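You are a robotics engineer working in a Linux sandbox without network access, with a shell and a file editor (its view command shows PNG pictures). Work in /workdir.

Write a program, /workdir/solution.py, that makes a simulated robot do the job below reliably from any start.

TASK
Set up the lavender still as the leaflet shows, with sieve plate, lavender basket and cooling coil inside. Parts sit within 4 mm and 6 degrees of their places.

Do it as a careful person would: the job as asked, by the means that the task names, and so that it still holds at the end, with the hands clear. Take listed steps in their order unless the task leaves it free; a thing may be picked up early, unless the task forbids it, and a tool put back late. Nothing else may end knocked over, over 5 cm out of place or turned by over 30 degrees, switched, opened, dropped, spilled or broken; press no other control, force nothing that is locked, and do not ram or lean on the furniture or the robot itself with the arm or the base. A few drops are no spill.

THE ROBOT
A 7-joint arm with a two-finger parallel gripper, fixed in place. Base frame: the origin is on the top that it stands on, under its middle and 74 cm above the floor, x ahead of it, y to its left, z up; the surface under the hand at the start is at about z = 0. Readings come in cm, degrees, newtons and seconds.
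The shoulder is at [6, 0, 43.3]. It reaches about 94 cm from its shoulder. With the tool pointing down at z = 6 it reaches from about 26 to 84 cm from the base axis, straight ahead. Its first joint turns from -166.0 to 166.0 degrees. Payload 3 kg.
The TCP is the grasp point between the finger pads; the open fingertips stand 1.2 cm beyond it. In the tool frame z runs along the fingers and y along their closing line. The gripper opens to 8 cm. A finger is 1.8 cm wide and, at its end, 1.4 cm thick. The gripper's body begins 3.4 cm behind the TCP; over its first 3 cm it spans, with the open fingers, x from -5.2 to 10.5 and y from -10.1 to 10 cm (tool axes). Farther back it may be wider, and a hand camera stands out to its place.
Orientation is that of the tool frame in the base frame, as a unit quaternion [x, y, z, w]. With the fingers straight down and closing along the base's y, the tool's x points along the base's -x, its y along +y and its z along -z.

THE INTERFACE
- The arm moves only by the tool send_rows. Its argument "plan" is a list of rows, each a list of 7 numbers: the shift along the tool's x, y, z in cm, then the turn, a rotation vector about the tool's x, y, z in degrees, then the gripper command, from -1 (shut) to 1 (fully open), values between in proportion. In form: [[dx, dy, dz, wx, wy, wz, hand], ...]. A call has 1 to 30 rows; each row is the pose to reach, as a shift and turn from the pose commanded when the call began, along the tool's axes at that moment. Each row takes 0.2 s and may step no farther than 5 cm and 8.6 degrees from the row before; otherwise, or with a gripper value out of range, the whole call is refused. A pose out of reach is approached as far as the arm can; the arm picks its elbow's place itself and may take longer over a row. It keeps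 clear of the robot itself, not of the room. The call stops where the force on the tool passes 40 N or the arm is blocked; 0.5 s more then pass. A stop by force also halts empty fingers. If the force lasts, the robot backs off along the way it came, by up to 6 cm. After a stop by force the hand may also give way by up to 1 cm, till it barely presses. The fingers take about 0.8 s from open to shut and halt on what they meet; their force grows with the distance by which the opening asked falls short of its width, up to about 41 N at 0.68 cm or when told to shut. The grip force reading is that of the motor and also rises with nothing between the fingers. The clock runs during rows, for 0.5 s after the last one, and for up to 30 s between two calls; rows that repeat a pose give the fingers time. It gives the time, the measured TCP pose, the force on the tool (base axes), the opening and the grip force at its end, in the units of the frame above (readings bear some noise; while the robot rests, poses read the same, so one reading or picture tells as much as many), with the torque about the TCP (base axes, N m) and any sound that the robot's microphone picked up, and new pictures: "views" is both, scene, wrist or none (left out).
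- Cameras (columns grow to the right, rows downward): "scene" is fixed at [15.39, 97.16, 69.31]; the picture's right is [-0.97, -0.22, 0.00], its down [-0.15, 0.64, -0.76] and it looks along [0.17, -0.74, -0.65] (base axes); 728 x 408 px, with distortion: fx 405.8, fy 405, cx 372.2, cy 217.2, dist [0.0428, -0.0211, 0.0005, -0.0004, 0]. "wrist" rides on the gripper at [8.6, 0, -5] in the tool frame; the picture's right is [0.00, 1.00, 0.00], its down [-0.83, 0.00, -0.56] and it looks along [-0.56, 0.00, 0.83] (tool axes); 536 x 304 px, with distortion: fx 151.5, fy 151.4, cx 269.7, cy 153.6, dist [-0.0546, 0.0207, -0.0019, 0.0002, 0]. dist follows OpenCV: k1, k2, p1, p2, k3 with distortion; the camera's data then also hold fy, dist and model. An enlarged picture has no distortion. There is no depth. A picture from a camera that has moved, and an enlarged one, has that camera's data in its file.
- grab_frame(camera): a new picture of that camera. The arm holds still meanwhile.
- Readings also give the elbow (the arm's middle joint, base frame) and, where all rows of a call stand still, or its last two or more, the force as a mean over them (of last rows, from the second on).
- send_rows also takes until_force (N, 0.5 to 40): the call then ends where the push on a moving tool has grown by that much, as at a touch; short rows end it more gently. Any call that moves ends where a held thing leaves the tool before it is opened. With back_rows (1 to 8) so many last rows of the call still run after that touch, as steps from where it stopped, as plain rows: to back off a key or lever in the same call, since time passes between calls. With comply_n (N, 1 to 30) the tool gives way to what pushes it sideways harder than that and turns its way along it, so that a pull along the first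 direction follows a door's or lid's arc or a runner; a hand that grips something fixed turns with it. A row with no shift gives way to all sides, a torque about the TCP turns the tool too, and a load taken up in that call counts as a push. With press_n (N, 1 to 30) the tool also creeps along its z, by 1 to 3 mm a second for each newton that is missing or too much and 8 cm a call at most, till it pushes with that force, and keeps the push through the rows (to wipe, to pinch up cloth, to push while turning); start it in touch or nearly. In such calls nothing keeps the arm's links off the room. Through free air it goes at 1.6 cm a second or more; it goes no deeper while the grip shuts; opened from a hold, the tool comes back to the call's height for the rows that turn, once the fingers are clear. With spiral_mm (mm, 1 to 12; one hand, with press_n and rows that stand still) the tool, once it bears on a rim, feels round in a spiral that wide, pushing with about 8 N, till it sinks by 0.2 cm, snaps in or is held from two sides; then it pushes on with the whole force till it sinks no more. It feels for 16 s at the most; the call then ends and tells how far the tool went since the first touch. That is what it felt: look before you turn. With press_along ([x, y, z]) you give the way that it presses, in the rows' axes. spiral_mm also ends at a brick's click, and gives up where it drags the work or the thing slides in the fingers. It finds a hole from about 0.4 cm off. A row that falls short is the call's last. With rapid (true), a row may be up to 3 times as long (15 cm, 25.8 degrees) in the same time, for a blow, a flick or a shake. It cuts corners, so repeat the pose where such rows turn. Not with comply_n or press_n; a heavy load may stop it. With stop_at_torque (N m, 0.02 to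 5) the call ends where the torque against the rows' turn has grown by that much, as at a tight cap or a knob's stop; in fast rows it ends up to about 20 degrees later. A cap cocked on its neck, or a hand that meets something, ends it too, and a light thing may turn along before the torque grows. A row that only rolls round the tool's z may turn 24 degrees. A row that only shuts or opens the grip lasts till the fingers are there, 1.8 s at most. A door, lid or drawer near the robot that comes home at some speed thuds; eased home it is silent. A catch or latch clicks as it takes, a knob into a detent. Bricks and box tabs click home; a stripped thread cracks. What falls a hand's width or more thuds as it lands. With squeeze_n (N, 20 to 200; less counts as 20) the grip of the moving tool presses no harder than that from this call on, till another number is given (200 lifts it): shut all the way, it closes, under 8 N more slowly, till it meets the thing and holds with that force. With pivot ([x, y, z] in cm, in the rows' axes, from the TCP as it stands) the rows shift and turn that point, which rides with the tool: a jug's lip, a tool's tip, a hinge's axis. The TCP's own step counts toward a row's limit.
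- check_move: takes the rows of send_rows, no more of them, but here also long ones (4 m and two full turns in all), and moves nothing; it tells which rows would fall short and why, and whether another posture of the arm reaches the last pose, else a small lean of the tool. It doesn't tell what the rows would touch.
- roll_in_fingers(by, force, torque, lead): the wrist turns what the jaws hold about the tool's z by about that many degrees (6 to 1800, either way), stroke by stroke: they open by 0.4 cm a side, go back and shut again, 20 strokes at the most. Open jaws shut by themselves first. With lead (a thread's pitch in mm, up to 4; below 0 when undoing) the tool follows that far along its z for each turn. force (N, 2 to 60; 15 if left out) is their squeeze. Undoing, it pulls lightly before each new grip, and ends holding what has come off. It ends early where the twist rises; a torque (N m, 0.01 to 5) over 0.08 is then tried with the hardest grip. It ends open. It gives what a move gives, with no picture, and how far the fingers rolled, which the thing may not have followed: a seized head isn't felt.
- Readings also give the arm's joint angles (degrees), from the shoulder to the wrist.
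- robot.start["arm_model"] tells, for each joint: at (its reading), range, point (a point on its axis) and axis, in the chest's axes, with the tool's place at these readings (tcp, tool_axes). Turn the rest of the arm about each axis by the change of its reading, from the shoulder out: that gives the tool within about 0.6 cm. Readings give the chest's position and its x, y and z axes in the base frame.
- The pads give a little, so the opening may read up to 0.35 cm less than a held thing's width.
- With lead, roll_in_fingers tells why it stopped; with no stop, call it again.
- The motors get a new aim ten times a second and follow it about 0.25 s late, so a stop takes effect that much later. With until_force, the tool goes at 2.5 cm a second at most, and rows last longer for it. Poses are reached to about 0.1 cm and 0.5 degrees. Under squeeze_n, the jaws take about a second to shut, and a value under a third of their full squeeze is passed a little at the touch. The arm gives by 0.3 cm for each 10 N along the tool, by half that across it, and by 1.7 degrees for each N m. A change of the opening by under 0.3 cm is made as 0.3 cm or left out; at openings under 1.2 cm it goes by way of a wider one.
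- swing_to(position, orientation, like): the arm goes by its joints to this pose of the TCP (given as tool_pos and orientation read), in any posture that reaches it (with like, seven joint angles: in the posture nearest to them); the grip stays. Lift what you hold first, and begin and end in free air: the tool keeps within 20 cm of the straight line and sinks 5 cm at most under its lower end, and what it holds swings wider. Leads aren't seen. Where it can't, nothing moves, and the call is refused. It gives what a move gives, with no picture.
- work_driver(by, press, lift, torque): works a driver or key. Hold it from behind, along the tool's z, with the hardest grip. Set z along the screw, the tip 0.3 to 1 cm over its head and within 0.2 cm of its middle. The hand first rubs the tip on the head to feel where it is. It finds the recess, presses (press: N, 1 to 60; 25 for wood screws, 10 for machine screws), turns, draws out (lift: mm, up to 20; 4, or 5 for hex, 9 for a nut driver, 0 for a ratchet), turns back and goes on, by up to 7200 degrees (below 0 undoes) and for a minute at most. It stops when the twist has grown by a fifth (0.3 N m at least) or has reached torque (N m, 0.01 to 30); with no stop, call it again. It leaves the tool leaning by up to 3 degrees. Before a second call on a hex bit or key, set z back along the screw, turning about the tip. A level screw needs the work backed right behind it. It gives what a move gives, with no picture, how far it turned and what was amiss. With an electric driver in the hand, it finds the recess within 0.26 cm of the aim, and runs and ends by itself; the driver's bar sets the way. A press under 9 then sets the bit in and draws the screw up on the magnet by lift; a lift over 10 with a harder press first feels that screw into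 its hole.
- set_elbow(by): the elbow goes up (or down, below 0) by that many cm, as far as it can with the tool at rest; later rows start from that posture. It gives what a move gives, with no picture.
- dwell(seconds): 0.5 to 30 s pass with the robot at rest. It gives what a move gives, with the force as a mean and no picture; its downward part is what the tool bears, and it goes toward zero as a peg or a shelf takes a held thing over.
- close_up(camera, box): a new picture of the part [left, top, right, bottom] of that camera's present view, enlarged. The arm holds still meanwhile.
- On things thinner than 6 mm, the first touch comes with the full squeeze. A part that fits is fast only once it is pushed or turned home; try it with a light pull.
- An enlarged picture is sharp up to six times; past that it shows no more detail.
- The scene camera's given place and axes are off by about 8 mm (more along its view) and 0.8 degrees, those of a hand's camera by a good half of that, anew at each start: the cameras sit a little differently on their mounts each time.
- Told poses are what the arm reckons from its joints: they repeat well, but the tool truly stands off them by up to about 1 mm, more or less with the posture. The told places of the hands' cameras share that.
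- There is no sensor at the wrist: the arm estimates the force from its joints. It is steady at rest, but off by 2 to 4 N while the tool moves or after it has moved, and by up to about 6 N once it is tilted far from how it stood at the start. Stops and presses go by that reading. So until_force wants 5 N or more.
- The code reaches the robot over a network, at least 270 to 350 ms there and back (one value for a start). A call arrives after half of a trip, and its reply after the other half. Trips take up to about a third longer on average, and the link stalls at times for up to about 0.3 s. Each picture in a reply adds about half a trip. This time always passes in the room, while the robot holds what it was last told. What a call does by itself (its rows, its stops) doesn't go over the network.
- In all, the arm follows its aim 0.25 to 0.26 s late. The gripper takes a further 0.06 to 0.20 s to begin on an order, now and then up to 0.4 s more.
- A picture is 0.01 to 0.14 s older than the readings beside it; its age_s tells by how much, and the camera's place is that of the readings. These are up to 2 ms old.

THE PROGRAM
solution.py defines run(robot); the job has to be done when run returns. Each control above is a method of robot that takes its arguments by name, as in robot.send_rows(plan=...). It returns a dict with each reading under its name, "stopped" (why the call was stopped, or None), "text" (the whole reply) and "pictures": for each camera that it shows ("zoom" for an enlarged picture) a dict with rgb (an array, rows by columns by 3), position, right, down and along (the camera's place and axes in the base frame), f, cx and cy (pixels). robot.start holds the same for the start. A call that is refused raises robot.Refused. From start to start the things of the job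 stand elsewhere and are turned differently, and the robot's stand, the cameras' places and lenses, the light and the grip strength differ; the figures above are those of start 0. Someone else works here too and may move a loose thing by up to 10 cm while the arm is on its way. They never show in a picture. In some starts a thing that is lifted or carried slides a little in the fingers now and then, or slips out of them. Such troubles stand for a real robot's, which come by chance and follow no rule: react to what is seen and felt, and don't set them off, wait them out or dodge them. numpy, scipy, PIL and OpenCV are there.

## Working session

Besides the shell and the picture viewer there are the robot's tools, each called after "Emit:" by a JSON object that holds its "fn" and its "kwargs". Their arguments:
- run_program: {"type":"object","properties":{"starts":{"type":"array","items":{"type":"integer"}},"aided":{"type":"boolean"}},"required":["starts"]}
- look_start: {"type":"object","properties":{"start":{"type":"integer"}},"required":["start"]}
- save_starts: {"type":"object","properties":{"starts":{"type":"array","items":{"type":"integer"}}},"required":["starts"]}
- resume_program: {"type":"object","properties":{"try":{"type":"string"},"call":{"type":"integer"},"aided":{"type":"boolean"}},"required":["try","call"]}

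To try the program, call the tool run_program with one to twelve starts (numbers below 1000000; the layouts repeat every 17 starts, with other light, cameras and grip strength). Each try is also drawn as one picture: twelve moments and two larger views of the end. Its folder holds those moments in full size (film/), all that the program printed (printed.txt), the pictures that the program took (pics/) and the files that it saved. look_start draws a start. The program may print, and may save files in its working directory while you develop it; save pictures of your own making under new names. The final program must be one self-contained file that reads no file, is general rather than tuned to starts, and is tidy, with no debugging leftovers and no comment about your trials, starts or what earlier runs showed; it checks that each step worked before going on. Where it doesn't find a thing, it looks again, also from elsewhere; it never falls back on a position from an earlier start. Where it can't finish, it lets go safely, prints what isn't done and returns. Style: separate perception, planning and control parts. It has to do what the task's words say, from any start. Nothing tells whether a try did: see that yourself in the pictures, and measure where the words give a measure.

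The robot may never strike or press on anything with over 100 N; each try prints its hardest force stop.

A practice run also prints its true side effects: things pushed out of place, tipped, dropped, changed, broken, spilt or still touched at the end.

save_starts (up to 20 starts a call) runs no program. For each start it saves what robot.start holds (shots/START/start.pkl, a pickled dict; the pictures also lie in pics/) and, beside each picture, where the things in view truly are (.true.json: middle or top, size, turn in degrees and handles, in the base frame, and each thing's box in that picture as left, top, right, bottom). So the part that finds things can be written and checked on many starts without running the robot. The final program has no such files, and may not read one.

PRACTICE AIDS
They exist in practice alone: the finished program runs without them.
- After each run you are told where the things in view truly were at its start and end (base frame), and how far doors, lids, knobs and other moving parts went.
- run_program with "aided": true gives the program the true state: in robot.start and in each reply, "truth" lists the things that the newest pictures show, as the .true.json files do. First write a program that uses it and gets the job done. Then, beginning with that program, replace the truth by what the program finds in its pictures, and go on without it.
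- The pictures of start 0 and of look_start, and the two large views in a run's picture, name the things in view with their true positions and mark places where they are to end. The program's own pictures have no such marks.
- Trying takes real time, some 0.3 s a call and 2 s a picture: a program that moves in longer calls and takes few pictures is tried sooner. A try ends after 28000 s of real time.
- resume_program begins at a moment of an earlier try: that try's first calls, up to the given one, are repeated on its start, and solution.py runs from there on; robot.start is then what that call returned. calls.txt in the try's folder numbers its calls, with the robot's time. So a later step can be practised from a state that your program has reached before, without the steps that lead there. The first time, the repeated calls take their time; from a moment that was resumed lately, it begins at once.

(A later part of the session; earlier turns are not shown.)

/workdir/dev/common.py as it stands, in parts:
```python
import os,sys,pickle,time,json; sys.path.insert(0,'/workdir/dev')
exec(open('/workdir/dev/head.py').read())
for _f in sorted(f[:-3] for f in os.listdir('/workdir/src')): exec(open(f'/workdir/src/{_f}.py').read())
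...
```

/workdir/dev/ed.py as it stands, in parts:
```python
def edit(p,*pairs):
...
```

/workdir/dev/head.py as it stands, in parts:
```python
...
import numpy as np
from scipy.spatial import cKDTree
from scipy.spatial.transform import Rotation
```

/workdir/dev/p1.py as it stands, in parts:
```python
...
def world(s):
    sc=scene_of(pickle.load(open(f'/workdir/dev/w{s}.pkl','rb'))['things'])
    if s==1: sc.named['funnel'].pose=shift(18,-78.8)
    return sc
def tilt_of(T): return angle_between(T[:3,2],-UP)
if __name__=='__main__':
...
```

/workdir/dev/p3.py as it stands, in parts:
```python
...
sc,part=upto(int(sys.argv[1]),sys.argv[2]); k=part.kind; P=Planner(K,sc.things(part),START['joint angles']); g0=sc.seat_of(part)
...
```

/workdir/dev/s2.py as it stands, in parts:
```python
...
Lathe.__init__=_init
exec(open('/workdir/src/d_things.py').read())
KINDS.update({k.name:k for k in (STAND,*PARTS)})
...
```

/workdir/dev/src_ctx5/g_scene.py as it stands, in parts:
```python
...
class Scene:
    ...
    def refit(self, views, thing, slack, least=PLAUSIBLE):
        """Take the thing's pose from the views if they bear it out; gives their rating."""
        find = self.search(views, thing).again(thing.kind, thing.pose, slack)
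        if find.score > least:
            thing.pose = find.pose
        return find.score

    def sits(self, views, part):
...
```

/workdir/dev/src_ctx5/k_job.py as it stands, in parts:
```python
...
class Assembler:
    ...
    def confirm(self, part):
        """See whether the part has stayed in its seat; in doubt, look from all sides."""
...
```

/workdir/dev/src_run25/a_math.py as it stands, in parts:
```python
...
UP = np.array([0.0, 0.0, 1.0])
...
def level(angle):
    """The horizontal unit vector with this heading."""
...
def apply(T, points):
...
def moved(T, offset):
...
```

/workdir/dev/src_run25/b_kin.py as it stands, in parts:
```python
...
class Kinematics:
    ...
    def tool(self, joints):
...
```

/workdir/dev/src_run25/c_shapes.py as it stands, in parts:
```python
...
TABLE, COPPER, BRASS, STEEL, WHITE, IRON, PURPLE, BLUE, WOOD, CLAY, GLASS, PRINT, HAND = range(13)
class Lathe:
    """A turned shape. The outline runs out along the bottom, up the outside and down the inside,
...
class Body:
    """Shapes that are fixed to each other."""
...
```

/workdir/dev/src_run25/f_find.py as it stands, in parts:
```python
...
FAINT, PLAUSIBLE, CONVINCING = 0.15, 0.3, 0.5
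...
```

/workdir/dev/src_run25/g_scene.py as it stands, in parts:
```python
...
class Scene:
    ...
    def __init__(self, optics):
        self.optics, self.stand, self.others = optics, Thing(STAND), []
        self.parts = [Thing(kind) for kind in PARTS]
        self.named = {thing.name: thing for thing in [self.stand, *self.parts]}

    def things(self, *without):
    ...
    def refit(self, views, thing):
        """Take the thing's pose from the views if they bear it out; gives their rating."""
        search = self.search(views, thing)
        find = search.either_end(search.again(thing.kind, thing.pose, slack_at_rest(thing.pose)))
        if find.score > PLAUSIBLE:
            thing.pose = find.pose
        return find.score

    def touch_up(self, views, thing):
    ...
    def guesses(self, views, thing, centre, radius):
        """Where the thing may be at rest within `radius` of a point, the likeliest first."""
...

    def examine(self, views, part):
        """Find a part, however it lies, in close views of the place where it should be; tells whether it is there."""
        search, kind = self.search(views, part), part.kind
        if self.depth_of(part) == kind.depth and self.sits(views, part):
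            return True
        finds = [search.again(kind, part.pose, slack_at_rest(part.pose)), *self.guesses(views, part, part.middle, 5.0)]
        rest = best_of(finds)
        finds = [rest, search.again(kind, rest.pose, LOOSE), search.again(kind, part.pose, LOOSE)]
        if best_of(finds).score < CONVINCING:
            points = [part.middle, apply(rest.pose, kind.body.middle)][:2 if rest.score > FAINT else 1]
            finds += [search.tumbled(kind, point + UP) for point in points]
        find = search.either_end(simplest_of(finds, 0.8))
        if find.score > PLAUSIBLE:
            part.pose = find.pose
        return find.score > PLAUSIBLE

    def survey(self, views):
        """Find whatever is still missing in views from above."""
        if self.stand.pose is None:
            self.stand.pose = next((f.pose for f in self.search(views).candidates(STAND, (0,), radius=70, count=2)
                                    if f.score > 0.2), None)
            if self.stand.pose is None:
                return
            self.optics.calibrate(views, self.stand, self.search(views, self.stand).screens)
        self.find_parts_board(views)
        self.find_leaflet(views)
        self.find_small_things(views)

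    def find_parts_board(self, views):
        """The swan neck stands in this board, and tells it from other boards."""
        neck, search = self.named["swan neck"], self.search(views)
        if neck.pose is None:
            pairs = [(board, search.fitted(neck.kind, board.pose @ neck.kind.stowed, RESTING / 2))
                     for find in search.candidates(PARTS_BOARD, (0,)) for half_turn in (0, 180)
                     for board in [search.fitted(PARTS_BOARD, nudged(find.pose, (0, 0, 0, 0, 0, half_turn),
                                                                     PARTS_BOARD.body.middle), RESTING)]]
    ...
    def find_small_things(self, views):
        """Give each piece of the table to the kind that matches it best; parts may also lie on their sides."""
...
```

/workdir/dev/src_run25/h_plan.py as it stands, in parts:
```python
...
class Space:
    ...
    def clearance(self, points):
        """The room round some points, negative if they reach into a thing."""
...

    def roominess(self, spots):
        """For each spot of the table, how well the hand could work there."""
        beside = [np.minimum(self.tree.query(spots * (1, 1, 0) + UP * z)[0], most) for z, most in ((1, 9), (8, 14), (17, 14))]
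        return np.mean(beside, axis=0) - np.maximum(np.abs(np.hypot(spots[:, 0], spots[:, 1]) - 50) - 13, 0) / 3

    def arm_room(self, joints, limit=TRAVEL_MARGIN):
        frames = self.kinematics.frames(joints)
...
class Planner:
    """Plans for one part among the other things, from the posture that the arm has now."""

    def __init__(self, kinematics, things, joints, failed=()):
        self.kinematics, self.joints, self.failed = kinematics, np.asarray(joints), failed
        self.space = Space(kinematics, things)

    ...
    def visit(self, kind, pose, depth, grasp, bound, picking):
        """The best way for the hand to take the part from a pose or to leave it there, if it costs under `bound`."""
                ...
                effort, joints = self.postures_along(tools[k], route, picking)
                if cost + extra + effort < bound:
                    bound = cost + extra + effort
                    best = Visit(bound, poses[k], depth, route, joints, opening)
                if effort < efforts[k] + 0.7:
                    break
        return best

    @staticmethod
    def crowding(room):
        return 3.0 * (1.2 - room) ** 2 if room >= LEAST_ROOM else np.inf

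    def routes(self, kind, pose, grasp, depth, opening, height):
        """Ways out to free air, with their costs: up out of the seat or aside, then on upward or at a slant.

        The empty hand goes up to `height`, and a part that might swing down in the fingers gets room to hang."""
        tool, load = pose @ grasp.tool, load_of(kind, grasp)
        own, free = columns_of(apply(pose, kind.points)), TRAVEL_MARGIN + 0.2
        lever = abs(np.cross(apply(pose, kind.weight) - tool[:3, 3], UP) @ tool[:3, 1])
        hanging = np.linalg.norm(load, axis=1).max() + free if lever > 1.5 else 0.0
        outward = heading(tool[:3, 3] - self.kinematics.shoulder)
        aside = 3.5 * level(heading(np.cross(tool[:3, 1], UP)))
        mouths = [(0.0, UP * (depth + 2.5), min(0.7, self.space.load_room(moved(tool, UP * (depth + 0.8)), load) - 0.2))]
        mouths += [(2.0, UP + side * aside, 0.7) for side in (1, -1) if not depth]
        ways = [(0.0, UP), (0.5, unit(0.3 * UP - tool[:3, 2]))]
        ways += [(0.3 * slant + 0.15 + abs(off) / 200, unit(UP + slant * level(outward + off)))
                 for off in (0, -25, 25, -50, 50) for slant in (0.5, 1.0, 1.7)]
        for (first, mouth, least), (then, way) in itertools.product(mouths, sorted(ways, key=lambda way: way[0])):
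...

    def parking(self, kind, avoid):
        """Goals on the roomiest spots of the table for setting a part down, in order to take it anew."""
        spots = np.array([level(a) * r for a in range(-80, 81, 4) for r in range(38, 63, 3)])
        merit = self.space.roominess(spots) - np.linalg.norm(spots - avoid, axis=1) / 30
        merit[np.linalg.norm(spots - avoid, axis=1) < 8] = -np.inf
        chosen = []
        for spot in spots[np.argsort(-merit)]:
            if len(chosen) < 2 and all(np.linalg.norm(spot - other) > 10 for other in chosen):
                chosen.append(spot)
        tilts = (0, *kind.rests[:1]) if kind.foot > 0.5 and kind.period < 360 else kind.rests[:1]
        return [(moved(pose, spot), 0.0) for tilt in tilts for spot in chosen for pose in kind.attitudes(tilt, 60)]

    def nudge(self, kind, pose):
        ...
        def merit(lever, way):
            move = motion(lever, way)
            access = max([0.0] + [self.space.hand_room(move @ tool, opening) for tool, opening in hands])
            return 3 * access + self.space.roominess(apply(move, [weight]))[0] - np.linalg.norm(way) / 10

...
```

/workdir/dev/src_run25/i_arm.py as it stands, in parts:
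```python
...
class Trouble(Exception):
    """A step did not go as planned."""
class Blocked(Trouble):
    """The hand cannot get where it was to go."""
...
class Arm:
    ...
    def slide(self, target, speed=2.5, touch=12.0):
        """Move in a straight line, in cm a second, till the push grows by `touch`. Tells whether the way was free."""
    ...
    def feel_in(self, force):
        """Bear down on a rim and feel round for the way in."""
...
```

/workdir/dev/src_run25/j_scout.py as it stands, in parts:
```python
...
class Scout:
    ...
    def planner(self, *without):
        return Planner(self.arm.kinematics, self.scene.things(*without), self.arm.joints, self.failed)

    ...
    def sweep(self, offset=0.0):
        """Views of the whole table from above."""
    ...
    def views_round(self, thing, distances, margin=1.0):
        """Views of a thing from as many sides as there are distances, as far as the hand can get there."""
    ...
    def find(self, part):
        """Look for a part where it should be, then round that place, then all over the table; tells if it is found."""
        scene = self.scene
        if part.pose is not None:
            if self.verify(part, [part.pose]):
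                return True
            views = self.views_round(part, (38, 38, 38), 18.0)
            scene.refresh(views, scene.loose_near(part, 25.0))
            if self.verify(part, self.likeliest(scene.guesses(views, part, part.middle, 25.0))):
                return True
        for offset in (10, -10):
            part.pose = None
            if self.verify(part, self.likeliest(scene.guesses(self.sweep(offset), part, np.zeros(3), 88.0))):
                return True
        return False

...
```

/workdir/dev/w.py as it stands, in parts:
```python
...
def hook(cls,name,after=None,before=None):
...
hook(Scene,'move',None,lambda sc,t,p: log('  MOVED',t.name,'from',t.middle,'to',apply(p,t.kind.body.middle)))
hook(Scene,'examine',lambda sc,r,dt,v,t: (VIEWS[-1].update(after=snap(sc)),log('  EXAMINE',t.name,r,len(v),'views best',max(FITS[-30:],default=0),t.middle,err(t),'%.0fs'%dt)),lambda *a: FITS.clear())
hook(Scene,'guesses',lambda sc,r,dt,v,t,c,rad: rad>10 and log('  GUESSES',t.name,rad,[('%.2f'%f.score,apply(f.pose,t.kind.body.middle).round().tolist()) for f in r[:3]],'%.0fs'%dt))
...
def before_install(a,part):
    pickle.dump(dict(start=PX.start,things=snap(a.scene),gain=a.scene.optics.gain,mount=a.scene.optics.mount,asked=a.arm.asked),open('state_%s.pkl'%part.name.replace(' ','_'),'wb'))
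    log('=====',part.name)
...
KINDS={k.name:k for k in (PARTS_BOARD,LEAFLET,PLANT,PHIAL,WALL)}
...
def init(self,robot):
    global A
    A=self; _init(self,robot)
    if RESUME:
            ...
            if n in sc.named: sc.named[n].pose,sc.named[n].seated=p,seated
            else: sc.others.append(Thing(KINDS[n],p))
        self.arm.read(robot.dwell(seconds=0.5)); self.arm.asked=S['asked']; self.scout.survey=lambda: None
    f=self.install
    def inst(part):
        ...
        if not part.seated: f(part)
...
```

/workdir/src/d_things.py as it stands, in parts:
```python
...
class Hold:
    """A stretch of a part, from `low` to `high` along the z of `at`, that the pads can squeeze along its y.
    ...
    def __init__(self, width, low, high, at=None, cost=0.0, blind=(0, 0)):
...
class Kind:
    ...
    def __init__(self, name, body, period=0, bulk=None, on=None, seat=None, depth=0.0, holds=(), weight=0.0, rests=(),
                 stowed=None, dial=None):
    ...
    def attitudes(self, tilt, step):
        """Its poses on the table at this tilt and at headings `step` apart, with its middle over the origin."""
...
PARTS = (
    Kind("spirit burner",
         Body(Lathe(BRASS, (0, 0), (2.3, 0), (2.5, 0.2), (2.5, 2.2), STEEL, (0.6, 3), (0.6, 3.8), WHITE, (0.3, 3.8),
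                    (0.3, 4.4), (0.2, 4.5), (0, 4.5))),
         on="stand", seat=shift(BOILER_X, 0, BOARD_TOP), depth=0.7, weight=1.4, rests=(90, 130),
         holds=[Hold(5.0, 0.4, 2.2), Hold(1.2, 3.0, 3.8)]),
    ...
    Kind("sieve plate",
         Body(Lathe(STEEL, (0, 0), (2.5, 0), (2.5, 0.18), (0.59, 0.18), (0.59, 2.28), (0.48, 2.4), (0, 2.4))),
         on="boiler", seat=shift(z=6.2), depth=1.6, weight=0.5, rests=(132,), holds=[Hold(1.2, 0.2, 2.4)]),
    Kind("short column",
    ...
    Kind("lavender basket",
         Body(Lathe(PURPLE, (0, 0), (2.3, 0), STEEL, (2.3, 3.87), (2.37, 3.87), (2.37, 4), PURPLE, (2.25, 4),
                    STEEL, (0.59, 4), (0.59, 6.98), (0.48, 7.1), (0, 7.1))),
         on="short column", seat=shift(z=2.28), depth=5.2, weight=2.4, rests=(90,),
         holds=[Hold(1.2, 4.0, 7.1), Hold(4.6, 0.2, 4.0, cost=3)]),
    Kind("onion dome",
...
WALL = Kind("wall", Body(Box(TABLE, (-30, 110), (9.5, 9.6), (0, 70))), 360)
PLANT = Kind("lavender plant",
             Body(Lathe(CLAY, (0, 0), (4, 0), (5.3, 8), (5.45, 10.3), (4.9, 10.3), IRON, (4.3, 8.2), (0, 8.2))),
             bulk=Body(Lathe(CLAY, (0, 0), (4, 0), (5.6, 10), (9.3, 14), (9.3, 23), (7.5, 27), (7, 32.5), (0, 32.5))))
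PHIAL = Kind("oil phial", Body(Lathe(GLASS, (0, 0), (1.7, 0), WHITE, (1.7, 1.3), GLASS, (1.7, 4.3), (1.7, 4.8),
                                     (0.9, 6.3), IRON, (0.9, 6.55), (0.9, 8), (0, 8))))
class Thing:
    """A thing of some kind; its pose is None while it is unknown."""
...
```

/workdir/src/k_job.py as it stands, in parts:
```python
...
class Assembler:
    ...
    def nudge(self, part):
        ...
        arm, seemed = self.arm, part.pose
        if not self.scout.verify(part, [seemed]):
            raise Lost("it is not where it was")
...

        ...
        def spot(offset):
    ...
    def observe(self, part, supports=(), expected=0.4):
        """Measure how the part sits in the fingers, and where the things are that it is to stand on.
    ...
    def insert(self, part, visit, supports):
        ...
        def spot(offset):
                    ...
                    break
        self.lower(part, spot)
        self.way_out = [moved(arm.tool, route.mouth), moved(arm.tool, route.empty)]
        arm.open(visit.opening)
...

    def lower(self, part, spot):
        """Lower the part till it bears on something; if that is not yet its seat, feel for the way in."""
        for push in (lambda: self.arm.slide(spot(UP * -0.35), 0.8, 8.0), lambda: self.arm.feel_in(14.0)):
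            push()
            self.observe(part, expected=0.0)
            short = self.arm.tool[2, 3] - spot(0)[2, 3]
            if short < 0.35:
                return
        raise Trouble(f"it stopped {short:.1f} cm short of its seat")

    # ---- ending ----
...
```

```bash
cd /workdir/dev && python - <<'EOF'
from ed import edit
edit('d_things.py',
("""         Body(Lathe(PURPLE, (0, 0), (2.3, 0), STEEL, (2.3, 3.87), (2.37, 3.87), (2.37, 4), PURPLE, (2.25, 4),
                    STEEL, (0.59, 4), (0.59, 6.98), (0.48, 7.1), (0, 7.1))),""",
"""         Body(Lathe(PURPLE, (0, 0), (2.37, 0), STEEL, (2.37, 3.87), (2.37, 4), PURPLE, (2.21, 4), STEEL, (0.59, 4),
                    (0.59, 6.97), (0.5, 7.1), (0, 7.1))),"""),
("Hold(4.6, 0.2, 4.0, cost=3)","Hold(4.7, 0.2, 4.0, cost=3)"),
("""         Body(Lathe(STEEL, (0, 0), (2.5, 0), (2.5, 0.18), (0.59, 0.18), (0.59, 2.28), (0.48, 2.4), (0, 2.4))),""",
"""         Body(Lathe(STEEL, (0, 0), (2.35, 0), (2.5, 0.15), (2.5, 0.3), (0.59, 0.3), (0.59, 2.28), (0.5, 2.4), (0, 2.4))),"""),
("Hold(1.2, 0.2, 2.4)","Hold(1.2, 0.3, 2.4)"))
edit('/workdir/dev/head.py',("import cKDTree","import ConvexHull, cKDTree"))
edit('g_scene.py',
("""        self.parts = [Thing(kind) for kind in PARTS]
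""","""        self.parts = [Thing(kind) for kind in PARTS]
        self.table = None  # the sides of a piece of the floor plan that is known to be table
"""),
("""        self.find_small_things(views)

    def find_parts_board""","""        self.find_small_things(views)
        self.mark_table()

    def mark_table(self):
        \"\"\"The table reaches at least from the robot's foot to every thing of the job.\"\"\"
        spots = [thing.middle for thing in self.things() if thing.kind not in (WALL, PLANT, PHIAL)] + [np.zeros(3)]
        self.table = ConvexHull([(spot + 3 * level(a))[:2] for spot in spots for a in range(0, 360, 45)]).equations

    def find_parts_board"""))
edit('h_plan.py',
('''    def roominess(self, spots):
        """For each spot of the table, how well the hand could work there."""
        beside = [np.minimum(self.tree.query(spots * (1, 1, 0) + UP * z)[0], most) for z, most in ((1, 9), (8, 14), (17, 14))]
        return np.mean(beside, axis=0) - np.maximum(np.abs(np.hypot(spots[:, 0], spots[:, 1]) - 50) - 13, 0) / 3

''',''),
('''    def __init__(self, kinematics, things, joints, failed=()):
        self.kinematics, self.joints, self.failed = kinematics, np.asarray(joints), failed
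''','''    def __init__(self, kinematics, things, table, joints, failed=()):
        self.kinematics, self.table, self.joints, self.failed = kinematics, table, np.asarray(joints), failed
'''),
('''    def parking(self, kind, avoid):
        """Goals on the roomiest spots of the table for setting a part down, in order to take it anew."""
        spots = np.array([level(a) * r for a in range(-80, 81, 4) for r in range(38, 63, 3)])
        merit = self.space.roominess(spots) - np.linalg.norm(spots - avoid, axis=1) / 30
        merit[np.linalg.norm(spots - avoid, axis=1) < 8] = -np.inf
''','''    def overhang(self, spots):
        """How far each spot lies outside of what is known to be table."""
        return np.maximum(np.max(spots[:, :2] @ self.table[:, :2].T + self.table[:, 2], axis=1), 0)

    def roominess(self, spots):
        """For each spot of the table, how well the hand could work there."""
        beside = [np.minimum(self.space.tree.query(spots * (1, 1, 0) + UP * z)[0], most) for z, most in ((1, 9), (8, 14), (17, 14))]
        awkward = np.maximum(np.abs(np.hypot(spots[:, 0], spots[:, 1]) - 50) - 13, 0) / 3
        return np.mean(beside, axis=0) - awkward - 2 * self.overhang(spots)

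    def parking(self, kind, avoid):
        """Goals on the roomiest spots of the table for setting a part down, in order to take it anew."""
        spots = np.array([level(a) * r for a in range(-100, 101, 3) for r in range(32, 69, 2)])
        spots = spots[self.overhang(spots) == 0]
        merit = self.roominess(spots) - np.linalg.norm(spots - avoid, axis=1) / 30
        merit[np.linalg.norm(spots - avoid, axis=1) < 8] = -np.inf
'''),
("return 3 * access + self.space.roominess(","return 3 * access + self.roominess("))
edit('j_scout.py',
("Planner(self.arm.kinematics, self.scene.things(*without), self.arm.joints, self.failed)","Planner(self.arm.kinematics, self.scene.things(*without), self.scene.table, self.arm.joints, self.failed)"))
edit('k_job.py',
("        self.lower(part, spot)\n","        self.lower(part, spot, visit.depth)\n"),
('''    def lower(self, part, spot):
        """Lower the part till it bears on something; if that is not yet its seat, feel for the way in."""
        for push in (lambda: self.arm.slide(spot(UP * -0.35), 0.8, 8.0), lambda: self.arm.feel_in(14.0)):
            push()
            self.observe(part, expected=0.0)
            short = self.arm.tool[2, 3] - spot(0)[2, 3]
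            if short < 0.35:
                return
        raise Trouble(f"it stopped {short:.1f} cm short of its seat")
''','''    def lower(self, part, spot, depth):
        """Lower the part till it bears on something; if that is the rim of its seat, feel for the way in."""

        def is_home():
            self.observe(part, expected=0.0)
            return self.arm.tool[2, 3] - spot(0)[2, 3] < (min(depth / 2, 0.7) or 0.7)

        if self.arm.slide(spot(UP * -1.2), 0.8, 8.0):
            raise Blocked("nothing is felt under it")
        if not is_home():
            if depth:
                self.arm.feel_in(14.0)
            if not (depth and is_home()):
                raise Trouble("it stopped short of its place")
'''))
EOF
grep -n "Planner(" *.py | cut -c1-150; cat common.py | head -5; cat ../build.sh
```

```text
p1.py:14:        t0=time.time(); k=part.kind; g=sc.seat_of(part); depth=sc.depth_of(part); P=Planner(K,sc.things(part),q); tag=''
p2.py:11:    sc,part=upto(int(sys.argv[1]),sys.argv[2]); k=part.kind; P=Planner(K,sc.things(part),START['joint angles']); R=[]
p3.py:2:sc,part=upto(int(sys.argv[1]),sys.argv[2]); k=part.kind; P=Planner(K,sc.things(part),START['joint angles']); g0=sc.seat_of(part)
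t2.py:4:    sc,part=upto(s,'flask'); k=part.kind; P=Planner(K,sc.things(part),START['joint angles']); g0=sc.seat_of(part); R=[]
import os,sys,pickle,time,json; sys.path.insert(0,'/workdir/dev')
exec(open('/workdir/dev/head.py').read())
for _f in sorted(f[:-3] for f in os.listdir('/workdir/src')): exec(open(f'/workdir/src/{_f}.py').read())
from lg import load,bgr,mont
np.set_printoptions(precision=2,suppress=True,linewidth=170)
#!/bin/bash
# build.sh [extra dev file]  -> solution.py
cd /workdir; { cat dev/head.py; for f in src/*.py $1; do cat $f; echo; echo; done; } | python3 -c "
import sys,re; s=sys.stdin.read(); s=re.sub(r'\n{4,}','\n\n\n',s).rstrip('\n')+'\n'; open('solution.py','w').write(s)"
python3 -m py_compile solution.py && wc -l solution.py
```

```bash
cd /workdir/dev && python - <<'EOF'
from ed import edit
edit('k_job.py',
('''        """Lower the part till it bears on something; if that is the rim of its seat, feel for the way in."""

        def is_home():
            self.observe(part, expected=0.0)
            return self.arm.tool[2, 3] - spot(0)[2, 3] < (min(depth / 2, 0.7) or 0.7)

        if self.arm.slide(spot(UP * -1.2), 0.8, 8.0):
            raise Blocked("nothing is felt under it")
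        if not is_home():
            if depth:
                self.arm.feel_in(14.0)
            if not (depth and is_home()):
                raise Trouble("it stopped short of its place")
''','''        """Lower the part till it bears on something; if that is the rim of its seat, feel for the way in."""

        def shortfall():
            self.observe(part, expected=0.0)
            return self.arm.tool[2, 3] - spot(0)[2, 3]

        if self.arm.slide(spot(UP * -1.2), 0.8, 8.0):
            raise Blocked("nothing is felt under it")
        short, leeway = shortfall(), min(depth / 2, 0.7) or 0.7
        if short > leeway and depth:
            self.arm.feel_in(14.0)
            short = shortfall()
        if short > leeway:
            raise Trouble(f"it stopped {short:.1f} cm short of its place")
'''))
edit('h_plan.py',
('''        return [(moved(pose, spot), 0.0) for tilt in tilts for spot in chosen for pose in kind.attitudes(tilt, 60)]
''','''        poses = [moved(pose, spot) for tilt in tilts for spot in chosen for pose in kind.attitudes(tilt, 60)]
        return [(pose, 0.0) for pose in poses if self.space.clearance(apply(pose, kind.points)) > 1.0]
'''))
edit('g_scene.py',
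('''    def examine(self, views, part):
        """Find a part, however it lies, in close views of the place where it should be; tells whether it is there."""''',
'''    def examine(self, views, part, least):
        """Find a part, however it lies, in close views of its place; tells whether it is there with the `least` rating."""'''),
('''        if find.score > PLAUSIBLE:
            part.pose = find.pose
        return find.score > PLAUSIBLE
''','''        if find.score > least:
            part.pose = find.pose
        return find.score > least
'''))
edit('j_scout.py',
('''            if self.verify(part, [part.pose]):
                return True''','''            if self.verify(part, part.pose):
                return True'''),
('''            if self.verify(part, self.likeliest(scene.guesses(views, part, part.middle, 25.0))):
                return True''','''            if self.confirm(part, scene.guesses(views, part, part.middle, 25.0)):
                return True'''),
('''            if self.verify(part, self.likeliest(scene.guesses(self.sweep(offset), part, np.zeros(3), 88.0))):
                return True''','''            if self.confirm(part, scene.guesses(self.sweep(offset), part, np.zeros(3), 88.0)):
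                return True'''),
('''    @staticmethod
    def likeliest(guesses):
        return [guess.pose for guess in guesses[:3] if guess.score > FAINT]

    def verify(self, part, poses):
        """Look closely at these places in turn, till the part is seen at one of them."""
        before = part.pose
        for part.pose in poses:
            if self.scene.examine(self.views_round(part, (23, 23, 23), 5.0), part):
                return True
        part.pose = before
        return False''','''    def confirm(self, part, guesses):
        """Look at the likeliest guesses in turn, till the part is clearly seen at one of them."""
        return any(self.verify(part, guess.pose, CONVINCING) for guess in guesses[:3] if guess.score > FAINT)

    def verify(self, part, pose, least=PLAUSIBLE):
        """Look closely at a place; tells whether the part is seen there."""
        before, part.pose = part.pose, pose
        if self.scene.examine(self.views_round(part, (23, 23, 23), 5.0), part, least):
            return True
        part.pose = before
        return False'''))
edit('k_job.py',("self.scout.verify(part, [seemed])","self.scout.verify(part, seemed)"))
edit('/workdir/dev/w.py',("hook(Scene,'examine',lambda sc,r,dt,v,t:","hook(Scene,'examine',lambda sc,r,dt,v,t,l:"),
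("            else: sc.others.append(Thing(KINDS[n],p))\n","            else: sc.others.append(Thing(KINDS[n],p))\n        sc.table=S['table']\n"),
("dict(start=PX.start,","dict(start=PX.start,table=a.scene.table,"))
edit('/workdir/dev/p1.py',("    return sc\n","    sc.mark_table()\n    return sc\n"),("Planner(K,sc.things(part),q)","Planner(K,sc.things(part),sc.table,q)"))
EOF
sed -i 's/Planner(K,sc.things(part),START/Planner(K,sc.things(part),sc.table,START/' p2.py p3.py t2.py; sed -n 30,40p p1.py; cd .. && ./build.sh dev/w.py && cat dev/cfg.py
```

```text
        if tag or not a or not b or plan.pick.cost+plan.place.cost>9 or time.time()-t0>12: out.append('%s%s c%.0f(%.0f %.0f) t%.0f,%.0f p%s%s %.0f+%.0fs'%(tag,k.name.split()[-1][:6],plan.cost,plan.pick.cost,plan.place.cost,tilt_of(plan.pick.pose@plan.grasp.tool),tilt_of(plan.place.pose@plan.grasp.tool),len(a) if a else 'NONE',len(b) if b else 'NONE',t1-t0,time.time()-t1))
        if not tag: break
    print(s,'%.0fs'%(time.time()-T0),' | '.join(out),flush=True)
  if 0:
    for n,v in D.items(): print(n,' '.join(v))
2507 solution.py
```

```bash
cd /workdir/dev && (OMP_NUM_THREADS=1 python p1.py 8 7 5 > /tmp/p1a.txt 2>&1 & OMP_NUM_THREADS=1 python p1.py 9 10 14 > /tmp/p1b.txt 2>&1; wait); cat /tmp/p1a.txt /tmp/p1b.txt
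```

```text
8 106s PARK burner c4(2 0) t40,40 p12 7+0s | column c2(1 1) t22,22 p11 14+0s | flask c12(5 7) t8,8 p13 30+0s | cooler c4(1 1) t40,40 p12 14+0s
7 131s basket c5(1 3) t30,30 p33 40+0s | PARK flask c3(1 1) t30,30 p22 21+0s | cooler c4(1 2) t22,22 p12 29+0s
5 71s PARK flask c3(2 0) t30,30 p23 17+0s | cooler c4(1 2) t22,22 p12 26+0s
9 99s PARK burner c4(1 1) t40,40 p12 5+0s | column c2(0 0) t22,22 p12 13+0s | cooler c2(0 1) t30,30 p12 24+0s | coil c9(3 3) t15,75 p12 16+0s
10 105s PARK flask c3(1 1) t30,30 p23 46+1s | cooler c4(1 1) t40,40 p32 23+0s
14 83s cooler c5(2 2) t30,30 p21 26+0s | PARK coil c8(1 1) t11,11 p21 25+0s
```

Emit:
{"fn": "run_program", "kwargs": {"starts": [34,42,26,27], "aided": true}}

```text
start 34: the program ran to its end; ended at 975 s after 550 calls; force stops 0; side effects: none; picture: runs/027_start34/film.png
truly, at the start (base frame, cm): still stand middle [27.9, 8.0, 6.7], turned -90.0 degrees; spirit burner middle [-1.6, 23.7, 2.3], turned -3.0 degrees; large ring middle [20.7, 41.6, 0.5], turned -174.0 degrees; boiler middle [42.7, 33.8, 3.9], turned -86.0 degrees; sieve plate middle [5.4, 42.4, 1.2], turned -5.0 degrees; short column middle [44.2, 43.8, 3.8], turned -85.0 degrees; lavender basket middle [35.8, 50.3, 3.6], turned 66.0 degrees; onion dome middle [14.1, 60.2, 3.5], turned 1.0 degrees; blue flask middle [33.5, -42.3, 2.6], turned 170.0 degrees; funnel middle [42.6, 2.4, 1.8], turned -73.0 degrees; small ring middle [22.7, -19.1, 0.5], turned -57.0 degrees; tall cooler middle [19.5, -31.3, 5.0], turned -117.0 degrees; cooling coil middle [51.7, -10.7, 2.3], turned 77.0 degrees; swan neck middle [42.0, -22.0, 5.7], turned -90.0 degrees; thermometer middle [47.5, -24.9, 1.4], turned -130.0 degrees
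truly, at the end (base frame, cm): still stand middle [27.9, 8.0, 6.7], turned -90.0 degrees; large ring middle [28.5, 15.0, 8.5], turned -90.0 degrees; boiler middle [27.9, 14.9, 12.0], turned -166.0 degrees; short column middle [27.8, 14.9, 18.6], turned -85.0 degrees; onion dome middle [27.9, 15.0, 24.8], turned -49.0 degrees; blue flask middle [28.0, -0.9, 4.8], turned -70.0 degrees; small ring middle [28.7, -1.0, 12.5], turned -90.0 degrees; tall cooler middle [28.0, -0.9, 17.1], turned -36.0 degrees; cooling coil middle [28.0, -0.9, 17.5], turned -107.0 degrees; swan neck middle [27.9, 7.0, 28.2], turned -90.0 degrees; thermometer middle [47.5, -24.8, 1.4], turned -131.0 degrees; lavender plant middle [63.7, -25.5, 15.9], turned -90.0 degrees; parts board middle [38.5, -22.0, 2.9], turned -90.0 degrees; lavender plant middle [63.1, -44.9, 15.9], turned -90.0 degrees; oil phial middle [64.5, -4.0, 4.0], turned -70.0 degrees; oil phial middle [67.5, 2.5, 4.0], turned -104.0 degrees
cooling coil: it is not clearly seen in its seat
thermometer: there is no place to put it
thermometer: there is no place to put it
thermometer: there is no place to put it
thermometer: there is no place to put it
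thermometer: there is no place to put it
thermometer: there is no place to put it
thermometer: there is no place to put it
thermometer: there is no place to put it
thermometer: there is no place to put it
thermometer: there is no place to put it
thermometer: there is no place to put it
thermometer: there is no place to put it
thermometer: there is no place to put it
thermometer: there is no place to put it
thermometer: there is no place to put it
thermometer: there is no place to put it
thermometer: there is no place to put it
thermometer: there is no place to put it
thermometer: there is no place to put it
Stopped: the thermometer could not be seated.
Not in place: thermometer.

start 42: the program ran to its end; ended at 935 s after 525 calls; force stops 0; side effects: none; picture: runs/027_start42/film.png
truly, at the start (base frame, cm): still stand middle [27.0, -11.0, 6.7], turned -137.0 degrees; spirit burner middle [17.3, 5.6, 2.3], turned 60.0 degrees; large ring middle [35.0, 31.9, 0.5], turned 53.0 degrees; boiler middle [59.1, -0.7, 3.9], turned -139.0 degrees; sieve plate middle [64.6, 25.0, 1.2], turned -175.0 degrees; short column middle [71.2, 18.5, 3.8], turned -105.0 degrees; lavender basket middle [25.8, 24.5, 3.6], turned -108.0 degrees; onion dome middle [51.6, 14.5, 3.5], turned 27.0 degrees; funnel middle [35.7, -38.2, 1.8], turned 84.0 degrees; small ring middle [42.9, -21.8, 0.5], turned -69.0 degrees; tall cooler middle [-0.4, -40.1, 5.0], turned 13.0 degrees; cooling coil middle [6.1, -27.5, 2.3], turned -44.0 degrees; swan neck middle [17.4, -46.4, 5.7], turned -123.0 degrees; thermometer middle [-13.9, -47.6, 1.4], turned 20.0 degrees; leaflet middle [75.3, -10.0, 13.3], turned -134.0 degrees
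truly, at the end (base frame, cm): still stand middle [27.0, -11.1, 6.7], turned -137.0 degrees; spirit burner middle [32.2, -6.3, 4.5], turned -77.0 degrees; large ring middle [32.4, -5.7, 8.5], turned -17.0 degrees; boiler middle [32.2, -6.3, 12.0], turned -87.0 degrees; short column middle [32.2, -6.3, 18.6], turned -142.0 degrees; onion dome middle [32.1, -6.3, 24.8], turned -11.0 degrees; blue flask middle [20.4, -17.2, 4.8], turned 142.0 degrees; funnel middle [20.4, -17.2, 7.8], turned -174.0 degrees; small ring middle [20.8, -17.7, 12.5], turned -137.0 degrees; tall cooler middle [20.3, -17.2, 17.1], turned 96.0 degrees; cooling coil middle [20.3, -17.2, 17.5], turned -158.0 degrees; swan neck middle [26.2, -11.7, 28.2], turned -137.0 degrees; thermometer middle [32.1, -6.3, 33.1], turned -137.0 degrees
spirit burner: the hand's way is blocked
spirit burner: the hand's way is blocked
spirit burner: the hand's way is blocked
lavender basket: it is not under the hand
The still is set up.

start 26: the program ran to its end; ended at 958 s after 549 calls; force stops 0; side effects: none; picture: runs/027_start26/film.png
truly, at the start (base frame, cm): still stand middle [27.1, -12.3, 6.7], turned -137.0 degrees; spirit burner middle [19.0, 13.2, 2.3], turned 165.0 degrees; large ring middle [46.2, 4.8, 0.5], turned -135.0 degrees; boiler middle [56.1, -3.5, 3.9], turned -135.0 degrees; sieve plate middle [25.5, 24.8, 1.2], turned -143.0 degrees; short column middle [54.1, 32.2, 3.8], turned -87.0 degrees; lavender basket middle [37.3, 11.4, 3.6], turned 141.0 degrees; onion dome middle [68.8, 6.0, 3.5], turned 127.0 degrees; blue flask middle [-6.2, -48.1, 2.6], turned 40.0 degrees; funnel middle [22.2, -46.9, 1.8], turned 119.0 degrees; small ring middle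 [1.1, -26.3, 0.5], turned -135.0 degrees; cooling coil middle [35.9, -32.6, 2.3], turned -112.0 degrees; swan neck middle [14.2, -45.3, 5.7], turned -135.0 degrees; thermometer middle [-3.2, -53.3, 1.4], turned 139.0 degrees; leaflet middle [72.7, -12.8, 13.3], turned -135.0 degrees
truly, at the end (base frame, cm): still stand middle [27.1, -12.3, 6.7], turned -137.0 degrees; spirit burner middle [32.2, -7.6, 4.5], turned 119.0 degrees; large ring middle [32.4, -6.9, 8.5], turned -17.0 degrees; boiler middle [32.3, -7.5, 12.0], turned 161.0 degrees; short column middle [32.3, -7.4, 18.6], turned -123.0 degrees; onion dome middle [32.3, -7.4, 24.8], turned 101.0 degrees; blue flask middle [20.5, -18.5, 4.8], turned 168.0 degrees; funnel middle [20.5, -18.5, 7.8], turned 173.0 degrees; small ring middle [21.1, -19.0, 12.5], turned -137.0 degrees; tall cooler middle [20.6, -18.4, 17.1], turned -125.0 degrees; cooling coil middle [20.6, -18.4, 17.5], turned 172.0 degrees; swan neck middle [26.4, -12.9, 28.2], turned -137.0 degrees; thermometer middle [32.2, -7.4, 33.1], turned -133.0 degrees
cooling coil: the hand's way is blocked
cooling coil: it is not clearly seen in its seat
thermometer: there is no place to put it
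thermometer: there is no place to put it
thermometer: there is no place to put it
thermometer: there is no place to put it
thermometer: there is no place to put it
thermometer: there is no place to put it
Not in place: thermometer.

start 27: the program ran to its end; ended at 941 s after 540 calls; force stops 1, the hardest at 51 N; side effects: none; picture: runs/027_start27/film.png
truly, at the start (base frame, cm): still stand middle [35.0, 7.9, 6.7], turned -174.0 degrees; spirit burner middle [42.2, 58.5, 2.3], turned -177.0 degrees; large ring middle [27.7, 37.3, 0.5], turned -93.0 degrees; boiler middle [43.2, 35.6, 3.9], turned -72.0 degrees; sieve plate middle [11.1, 29.9, 1.2], turned 82.0 degrees; short column middle [39.7, 49.0, 3.8], turned 30.0 degrees; lavender basket middle [24.0, 52.4, 3.6], turned 125.0 degrees; onion dome middle [30.6, 24.6, 3.5], turned -117.0 degrees; blue flask middle [20.1, -12.5, 2.6], turned -66.0 degrees; funnel middle [33.0, -39.4, 1.8], turned -149.0 degrees; small ring middle [30.0, -17.0, 0.5], turned -95.0 degrees; cooling coil middle [42.8, -13.4, 7.0], turned -97.0 degrees; swan neck middle [48.9, -21.2, 5.7], turned -97.0 degrees; thermometer middle [31.4, -30.4, 1.4], turned 70.0 degrees; parts board middle [45.4, -20.8, 2.9], turned -97.0 degrees; oil phial middle [64.5, -4.0, 4.0], turned -70.0 degrees
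truly, at the end (base frame, cm): still stand middle [35.0, 7.9, 6.7], turned -174.0 degrees; large ring middle [42.1, 8.0, 8.5], turned -174.0 degrees; boiler middle [42.0, 8.6, 12.0], turned -105.0 degrees; short column middle [42.0, 8.7, 18.6], turned -13.0 degrees; onion dome middle [42.0, 8.7, 24.8], turned -149.0 degrees; blue flask middle [26.1, 7.1, 4.8], turned 109.0 degrees; small ring middle [26.7, 7.5, 12.5], turned -54.0 degrees; tall cooler middle [26.1, 7.1, 17.1], turned 61.0 degrees; cooling coil middle [26.1, 7.2, 17.5], turned 25.0 degrees; swan neck middle [34.0, 8.0, 28.2], turned -175.0 degrees; thermometer middle [42.0, 8.8, 33.1], turned -173.0 degrees
spirit burner: it is not under the hand
The still is set up.
```

```bash
cd /workdir; for s in 34 26; do sed -n '/===== thermometer/,$p' runs/027_start$s/log.txt | cut -c1-230 | head -42; echo; done; grep -n "stop" runs/027_start27/log.txt | grep -v touch | cut -c1-250
```

```text
 508  848s ===== thermometer
 508  850s  plan thermometer c7.3(1.4 4.9) grasp [0.   0.   1.95] w 3.33 tilts 0 0 open 5.33 4.53 depth 0.0 1.5 1s
 514  855s     refit thermometer s0.53 err[-0.04  0.26 -0.  ] tilt 0.0/0 yaw-0.0
 518  860s     refit thermometer s0.40 err[-0.01  0.22 -0.  ] tilt 0.0/0 yaw-1.3
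 526  871s   held [26, 50, 48, 59] shift [-0.01 -0.14  0.09] [-2.8 -0.4 -1.5] err[-0.01  0.2  -0.03] tilt 2.9/3 yaw-1.8 toseat [ 19.57 -39.68 -11.15] 43.0 w3.38 F [-1.4  0.1  0.9]
 526  871s !! thermometer: there is no place to put it
 527  872s   held [55, 55, 55, 57] shift [-0.01 -0.14  0.09] [-2.8 -0.4 -1.5] err[-0.01  0.2   0.07] tilt 2.9/3 yaw-1.8 toseat [ 19.57 -39.68 -11.15] 43.0 w3.38 F [-1.4  0.1  0.9]
 527  872s !! thermometer: there is no place to put it
 528  873s   held [56, 55, 55, 56] shift [-0.01 -0.14  0.09] [-2.8 -0.4 -1.5] err[-0.01  0.2  -0.03] tilt 2.9/3 yaw-1.8 toseat [ 19.57 -39.68 -11.15] 43.0 w3.38 F [-1.4  0.1  0.9]
 528  873s !! thermometer: there is no place to put it
 529  874s   held [54, 55, 54, 56] shift [-0.01 -0.14  0.09] [-2.8 -0.4 -1.5] err[-0.01  0.2  -0.03] tilt 2.9/3 yaw-1.8 toseat [ 19.57 -39.68 -11.15] 43.0 w3.38 F [-1.4  0.1  0.9]
 529  874s !! thermometer: there is no place to put it
 530  876s   held [55, 54, 54, 56] shift [-0.01 -0.14  0.09] [-2.8 -0.4 -1.5] err[-0.01  0.2  -0.03] tilt 2.9/3 yaw-1.8 toseat [ 19.57 -39.68 -11.15] 43.0 w3.38 F [-1.4  0.1  0.9]
 530  876s !! thermometer: there is no place to put it
 531  877s   held [56, 55, 55, 56] shift [-0.01 -0.14  0.09] [-2.8 -0.4 -1.5] err[-0.01  0.2  -0.03] tilt 2.9/3 yaw-1.8 toseat [ 19.57 -39.68 -11.15] 43.0 w3.38 F [-1.4  0.1  0.9]
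 531  877s !! thermometer: there is no place to put it
 532  878s   held [55, 55, 55, 56] shift [-0.01 -0.14  0.09] [-2.8 -0.4 -1.5] err[-0.01  0.2  -0.03] tilt 2.9/3 yaw-1.8 toseat [ 19.57 -39.68 -11.15] 43.0 w3.38 F [-1.4  0.1  0.9]
 532  878s !! thermometer: there is no place to put it
 533  879s   held [56, 56, 56, 57] shift [-0.01 -0.14  0.09] [-2.8 -0.4 -1.5] err[-0.01  0.2  -0.03] tilt 2.9/3 yaw-1.8 toseat [ 19.57 -39.68 -11.15] 43.0 w3.38 F [-1.4  0.1  0.9]
 533  879s !! thermometer: there is no place to put it
 534  880s   held [56, 54, 54, 58] shift [-0.01 -0.14  0.09] [-2.8 -0.4 -1.5] err[-0.01  0.2  -0.03] tilt 2.9/3 yaw-1.8 toseat [ 19.57 -39.68 -11.15] 43.0 w3.38 F [-1.4  0.1  0.9]
 534  880s !! thermometer: there is no place to put it
 535  881s   held [56, 57, 56, 55] shift [-0.01 -0.14  0.09] [-2.8 -0.4 -1.5] err[-0.01  0.2  -0.03] tilt 2.9/3 yaw-1.8 toseat [ 19.57 -39.68 -11.15] 43.0 w3.38 F [-1.4  0.1  0.9]
 535  881s !! thermometer: there is no place to put it
 536  882s   held [56, 56, 56, 57] shift [-0.01 -0.14  0.09] [-2.8 -0.4 -1.5] err[-0.01  0.2  -0.03] tilt 2.9/3 yaw-1.8 toseat [ 19.57 -39.68 -11.15] 43.0 w3.38 F [-1.4  0.1  0.9]
 536  883s !! thermometer: there is no place to put it
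 537  884s   held [56, 55, 55, 56] shift [-0.01 -0.14  0.09] [-2.8 -0.4 -1.5] err[-0.01  0.2  -0.03] tilt 2.9/3 yaw-1.8 toseat [ 19.57 -39.68 -11.15] 43.0 w3.38 F [-1.4  0.1  0.9]
 537  884s !! thermometer: there is no place to put it
 538  885s   held [54, 55, 55, 56] shift [-0.01 -0.14  0.09] [-2.8 -0.4 -1.5] err[-0.01  0.2  -0.03] tilt 2.9/3 yaw-1.8 toseat [ 19.57 -39.68 -11.15] 43.0 w3.38 F [-1.4  0.1  0.9]
 538  885s !! thermometer: there is no place to put it
 539  886s   held [55, 55, 55, 57] shift [-0.01 -0.14  0.09] [-2.8 -0.4 -1.5] err[-0.01  0.2  -0.03] tilt 2.9/3 yaw-1.8 toseat [ 19.57 -39.68 -11.15] 43.0 w3.38 F [-1.4  0.1  0.9]
 539  886s !! thermometer: there is no place to put it
 540  887s   held [55, 56, 56, 56] shift [-0.01 -0.14  0.09] [-2.8 -0.4 -1.5] err[-0.01  0.2  -0.03] tilt 2.9/3 yaw-1.8 toseat [ 19.57 -39.68 -11.15] 43.0 w3.38 F [-1.4  0.1  0.9]
 540  887s !! thermometer: there is no place to put it
 541  888s   held [56, 56, 56, 56] shift [-0.01 -0.14  0.09] [-2.8 -0.4 -1.5] err[-0.01  0.2  -0.03] tilt 2.9/3 yaw-1.8 toseat [ 19.57 -39.68 -11.15] 43.0 w3.38 F [-1.4  0.1  0.9]
 541  888s !! thermometer: there is no place to put it
 542  889s   held [56, 57, 57, 58] shift [-0.01 -0.14  0.09] [-2.8 -0.4 -1.5] err[-0.01  0.2  -0.03] tilt 2.9/3 yaw-1.8 toseat [ 19.57 -39.68 -11.15] 43.0 w3.38 F [-1.4  0.1  0.9]
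 542  890s !! thermometer: there is no place to put it
 543  891s   held [57, 57, 56, 57] shift [-0.01 -0.14  0.09] [-2.8 -0.4 -1.5] err[-0.01  0.2  -0.03] tilt 2.9/3 yaw-1.8 toseat [ 19.57 -39.68 -11.15] 43.0 w3.38 F [-1.4  0.1  0.9]
 543  891s !! thermometer: there is no place to put it
 544  892s   held [56, 55, 56, 56] shift [-0.01 -0.14  0.09] [-2.8 -0.4 -1.5] err[-0.01  0.2  -0.03] tilt 2.9/3 yaw-1.8 toseat [ 19.57 -39.68 -11.15] 43.0 w3.38 F [-1.4  0.1  0.9]
 544  892s !! thermometer: there is no place to put it

 502  902s ===== thermometer
 502  904s  plan thermometer c4.3(1.5 2.0) grasp [0.   0.   2.21] w 3.33 tilts 8 8 open 5.33 4.53 depth 0.0 1.5 2s
 508  910s     refit thermometer s0.75 err[-0.24  0.02  0.  ] tilt 0.0/0 yaw-0.7
 508  913s  plan thermometer c4.0(0.5 2.8) grasp [0.   0.   2.21] w 3.33 tilts 8 8 open 5.33 4.53 depth 0.0 1.5 3s
 511  917s     refit thermometer s0.75 err[-0.25  0.05  0.  ] tilt 0.0/0 yaw-0.5
 514  920s     refit thermometer s0.64 err[-0.22  0.09  0.  ] tilt 0.0/0 yaw-0.5
 520  925s   held [36, 46, 52, 51] shift [ 0.15  0.16 -0.07] [ 0.5 -0.  -3.2] err[-0.25  0.02 -0.07] tilt 0.0/2 yaw-2.5 toseat [-35.64 -45.67 -29.3 ] 87.6 w3.34 F [ 0.3  1.4 -2.1]
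 520  925s !! thermometer: there is no place to put it
 521  926s   held [48, 48, 48, 48] shift [ 0.15  0.16 -0.07] [ 0.5 -0.  -3.7] err[-0.25  0.02 -0.07] tilt 0.0/2 yaw-3.0 toseat [-35.64 -45.67 -29.3 ] 88.1 w3.34 F [ 0.3  1.4 -2.1]
 521  926s !! thermometer: there is no place to put it
 522  927s   held [47, 48, 48, 49] shift [ 0.15  0.16 -0.07] [ 0.5 -0.  -3.8] err[-0.25  0.02 -0.07] tilt 0.0/2 yaw-3.1 toseat [-35.64 -45.67 -29.3 ] 88.2 w3.34 F [ 0.3  1.4 -2.1]
 522  928s !! thermometer: there is no place to put it
 523  929s   held [46, 47, 47, 50] shift [ 0.15  0.16 -0.07] [ 0.5 -0.  -3.7] err[-0.25  0.02 -0.07] tilt 0.0/2 yaw-2.9 toseat [-35.64 -45.67 -29.3 ] 88.1 w3.34 F [ 0.3  1.4 -2.1]
 523  929s !! thermometer: there is no place to put it
 524  930s   held [48, 46, 47, 51] shift [ 0.15  0.16 -0.07] [ 0.5 -0.  -3.7] err[-0.25  0.02 -0.07] tilt 0.0/2 yaw-3.0 toseat [-35.64 -45.67 -29.3 ] 88.2 w3.34 F [ 0.3  1.4 -2.1]
 524  930s !! thermometer: there is no place to put it
 525  932s   held [44, 46, 50, 48] shift [ 0.15  0.16 -0.07] [ 0.5 -0.  -3.8] err[-0.25  0.02 -0.07] tilt 0.0/2 yaw-3.0 toseat [-35.64 -45.67 -29.3 ] 88.2 w3.34 F [ 0.3  1.4 -2.1]
 525  932s !! thermometer: there is no place to put it
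 526  933s   held [45, 46, 48, 47] shift [ 0.15  0.16 -0.07] [ 0.6 -0.  -4. ] err[-0.25  0.02 -0.07] tilt 0.0/2 yaw-3.3 toseat [-35.64 -45.67 -29.3 ] 88.4 w3.34 F [ 0.3  1.4 -2.1]
 526  933s  insert thermometer c2.5 [31.99 -7.61 31.73] tilt 8 [-15. -45.  -1. 164.  -1.  68.  -2.]
 530  940s     support swan neck 53 err[-0.22  0.03 -0.02] tilt 0.0/0 yaw0.2
 530  940s   held [46, 57, 50, 49, 53] shift [ 0.15  0.1  -0.08] [ 0.5  0.  -3.6] err[ 0.01 -0.24 -0.21] tilt 0.2/2 yaw-3.2 toseat [ 0.   -0.05  3.96] 0.6 w3.34 F [-0.9  0.2 -0.2]
 535  944s     support swan neck 53 err[-0.22  0.06 -0.02] tilt 0.0/0 yaw0.3
 535  944s   held [50, 50, 51, 50, 53] shift [ 0.16  0.1  -0.08] [ 0.7  0.  -4.8] err[ 0.03 -0.15 -0.12] tilt 0.5/2 yaw-4.0 toseat [0.03 0.02 2.15] 1.4 w3.34 F [0.5 1.8 1. ]
 536  962s   stop send_rows stopped in row 18: touch;  [0.3, 0.0, 0.6] [31.96, -7.44, 33.92]
 537  964s   held [48, 47, 51, 49] shift [ 0.15  0.11 -0.08] [ 0.4  0.  -3. ] err[-0.03 -0.18 -0.19] tilt 0.3/2 yaw-2.5 toseat [ 0.07 -0.13 -0.12] 1.3 w3.34 F [0.3 0.  0.6]
 541  974s   sits [49, 50, 56] err[-0.21 -0.06  0.03] tilt 0.0/0 yaw0.1 rel [-0.02 -0.01  0.  ]
 549  982s   sits [56, 80, 77] err[-0.24 -0.08  0.03] tilt 0.0/0 rel [ 0.24 -0.07  0.  ]
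 549  982s   sits [77, 63, 67] err[-0.23 -0.   -0.02] tilt 0.0/0 yaw0.3 rel [-0.04  0.08  0.  ]
 549  982s   NOT SITS [67, 62, 68] err[-0.21 -0.06  0.03] tilt 0.0/0 yaw0.1 rel [-0.01 -0.04 -0.  ]
 549  982s !! Not in place: thermometer.

140: 280  471s   stop send_rows stopped in row 1: the force on the tool passed its limit at  [-0.4, 0.6, -1.4] [20.05, -12.35, 4.88]
```

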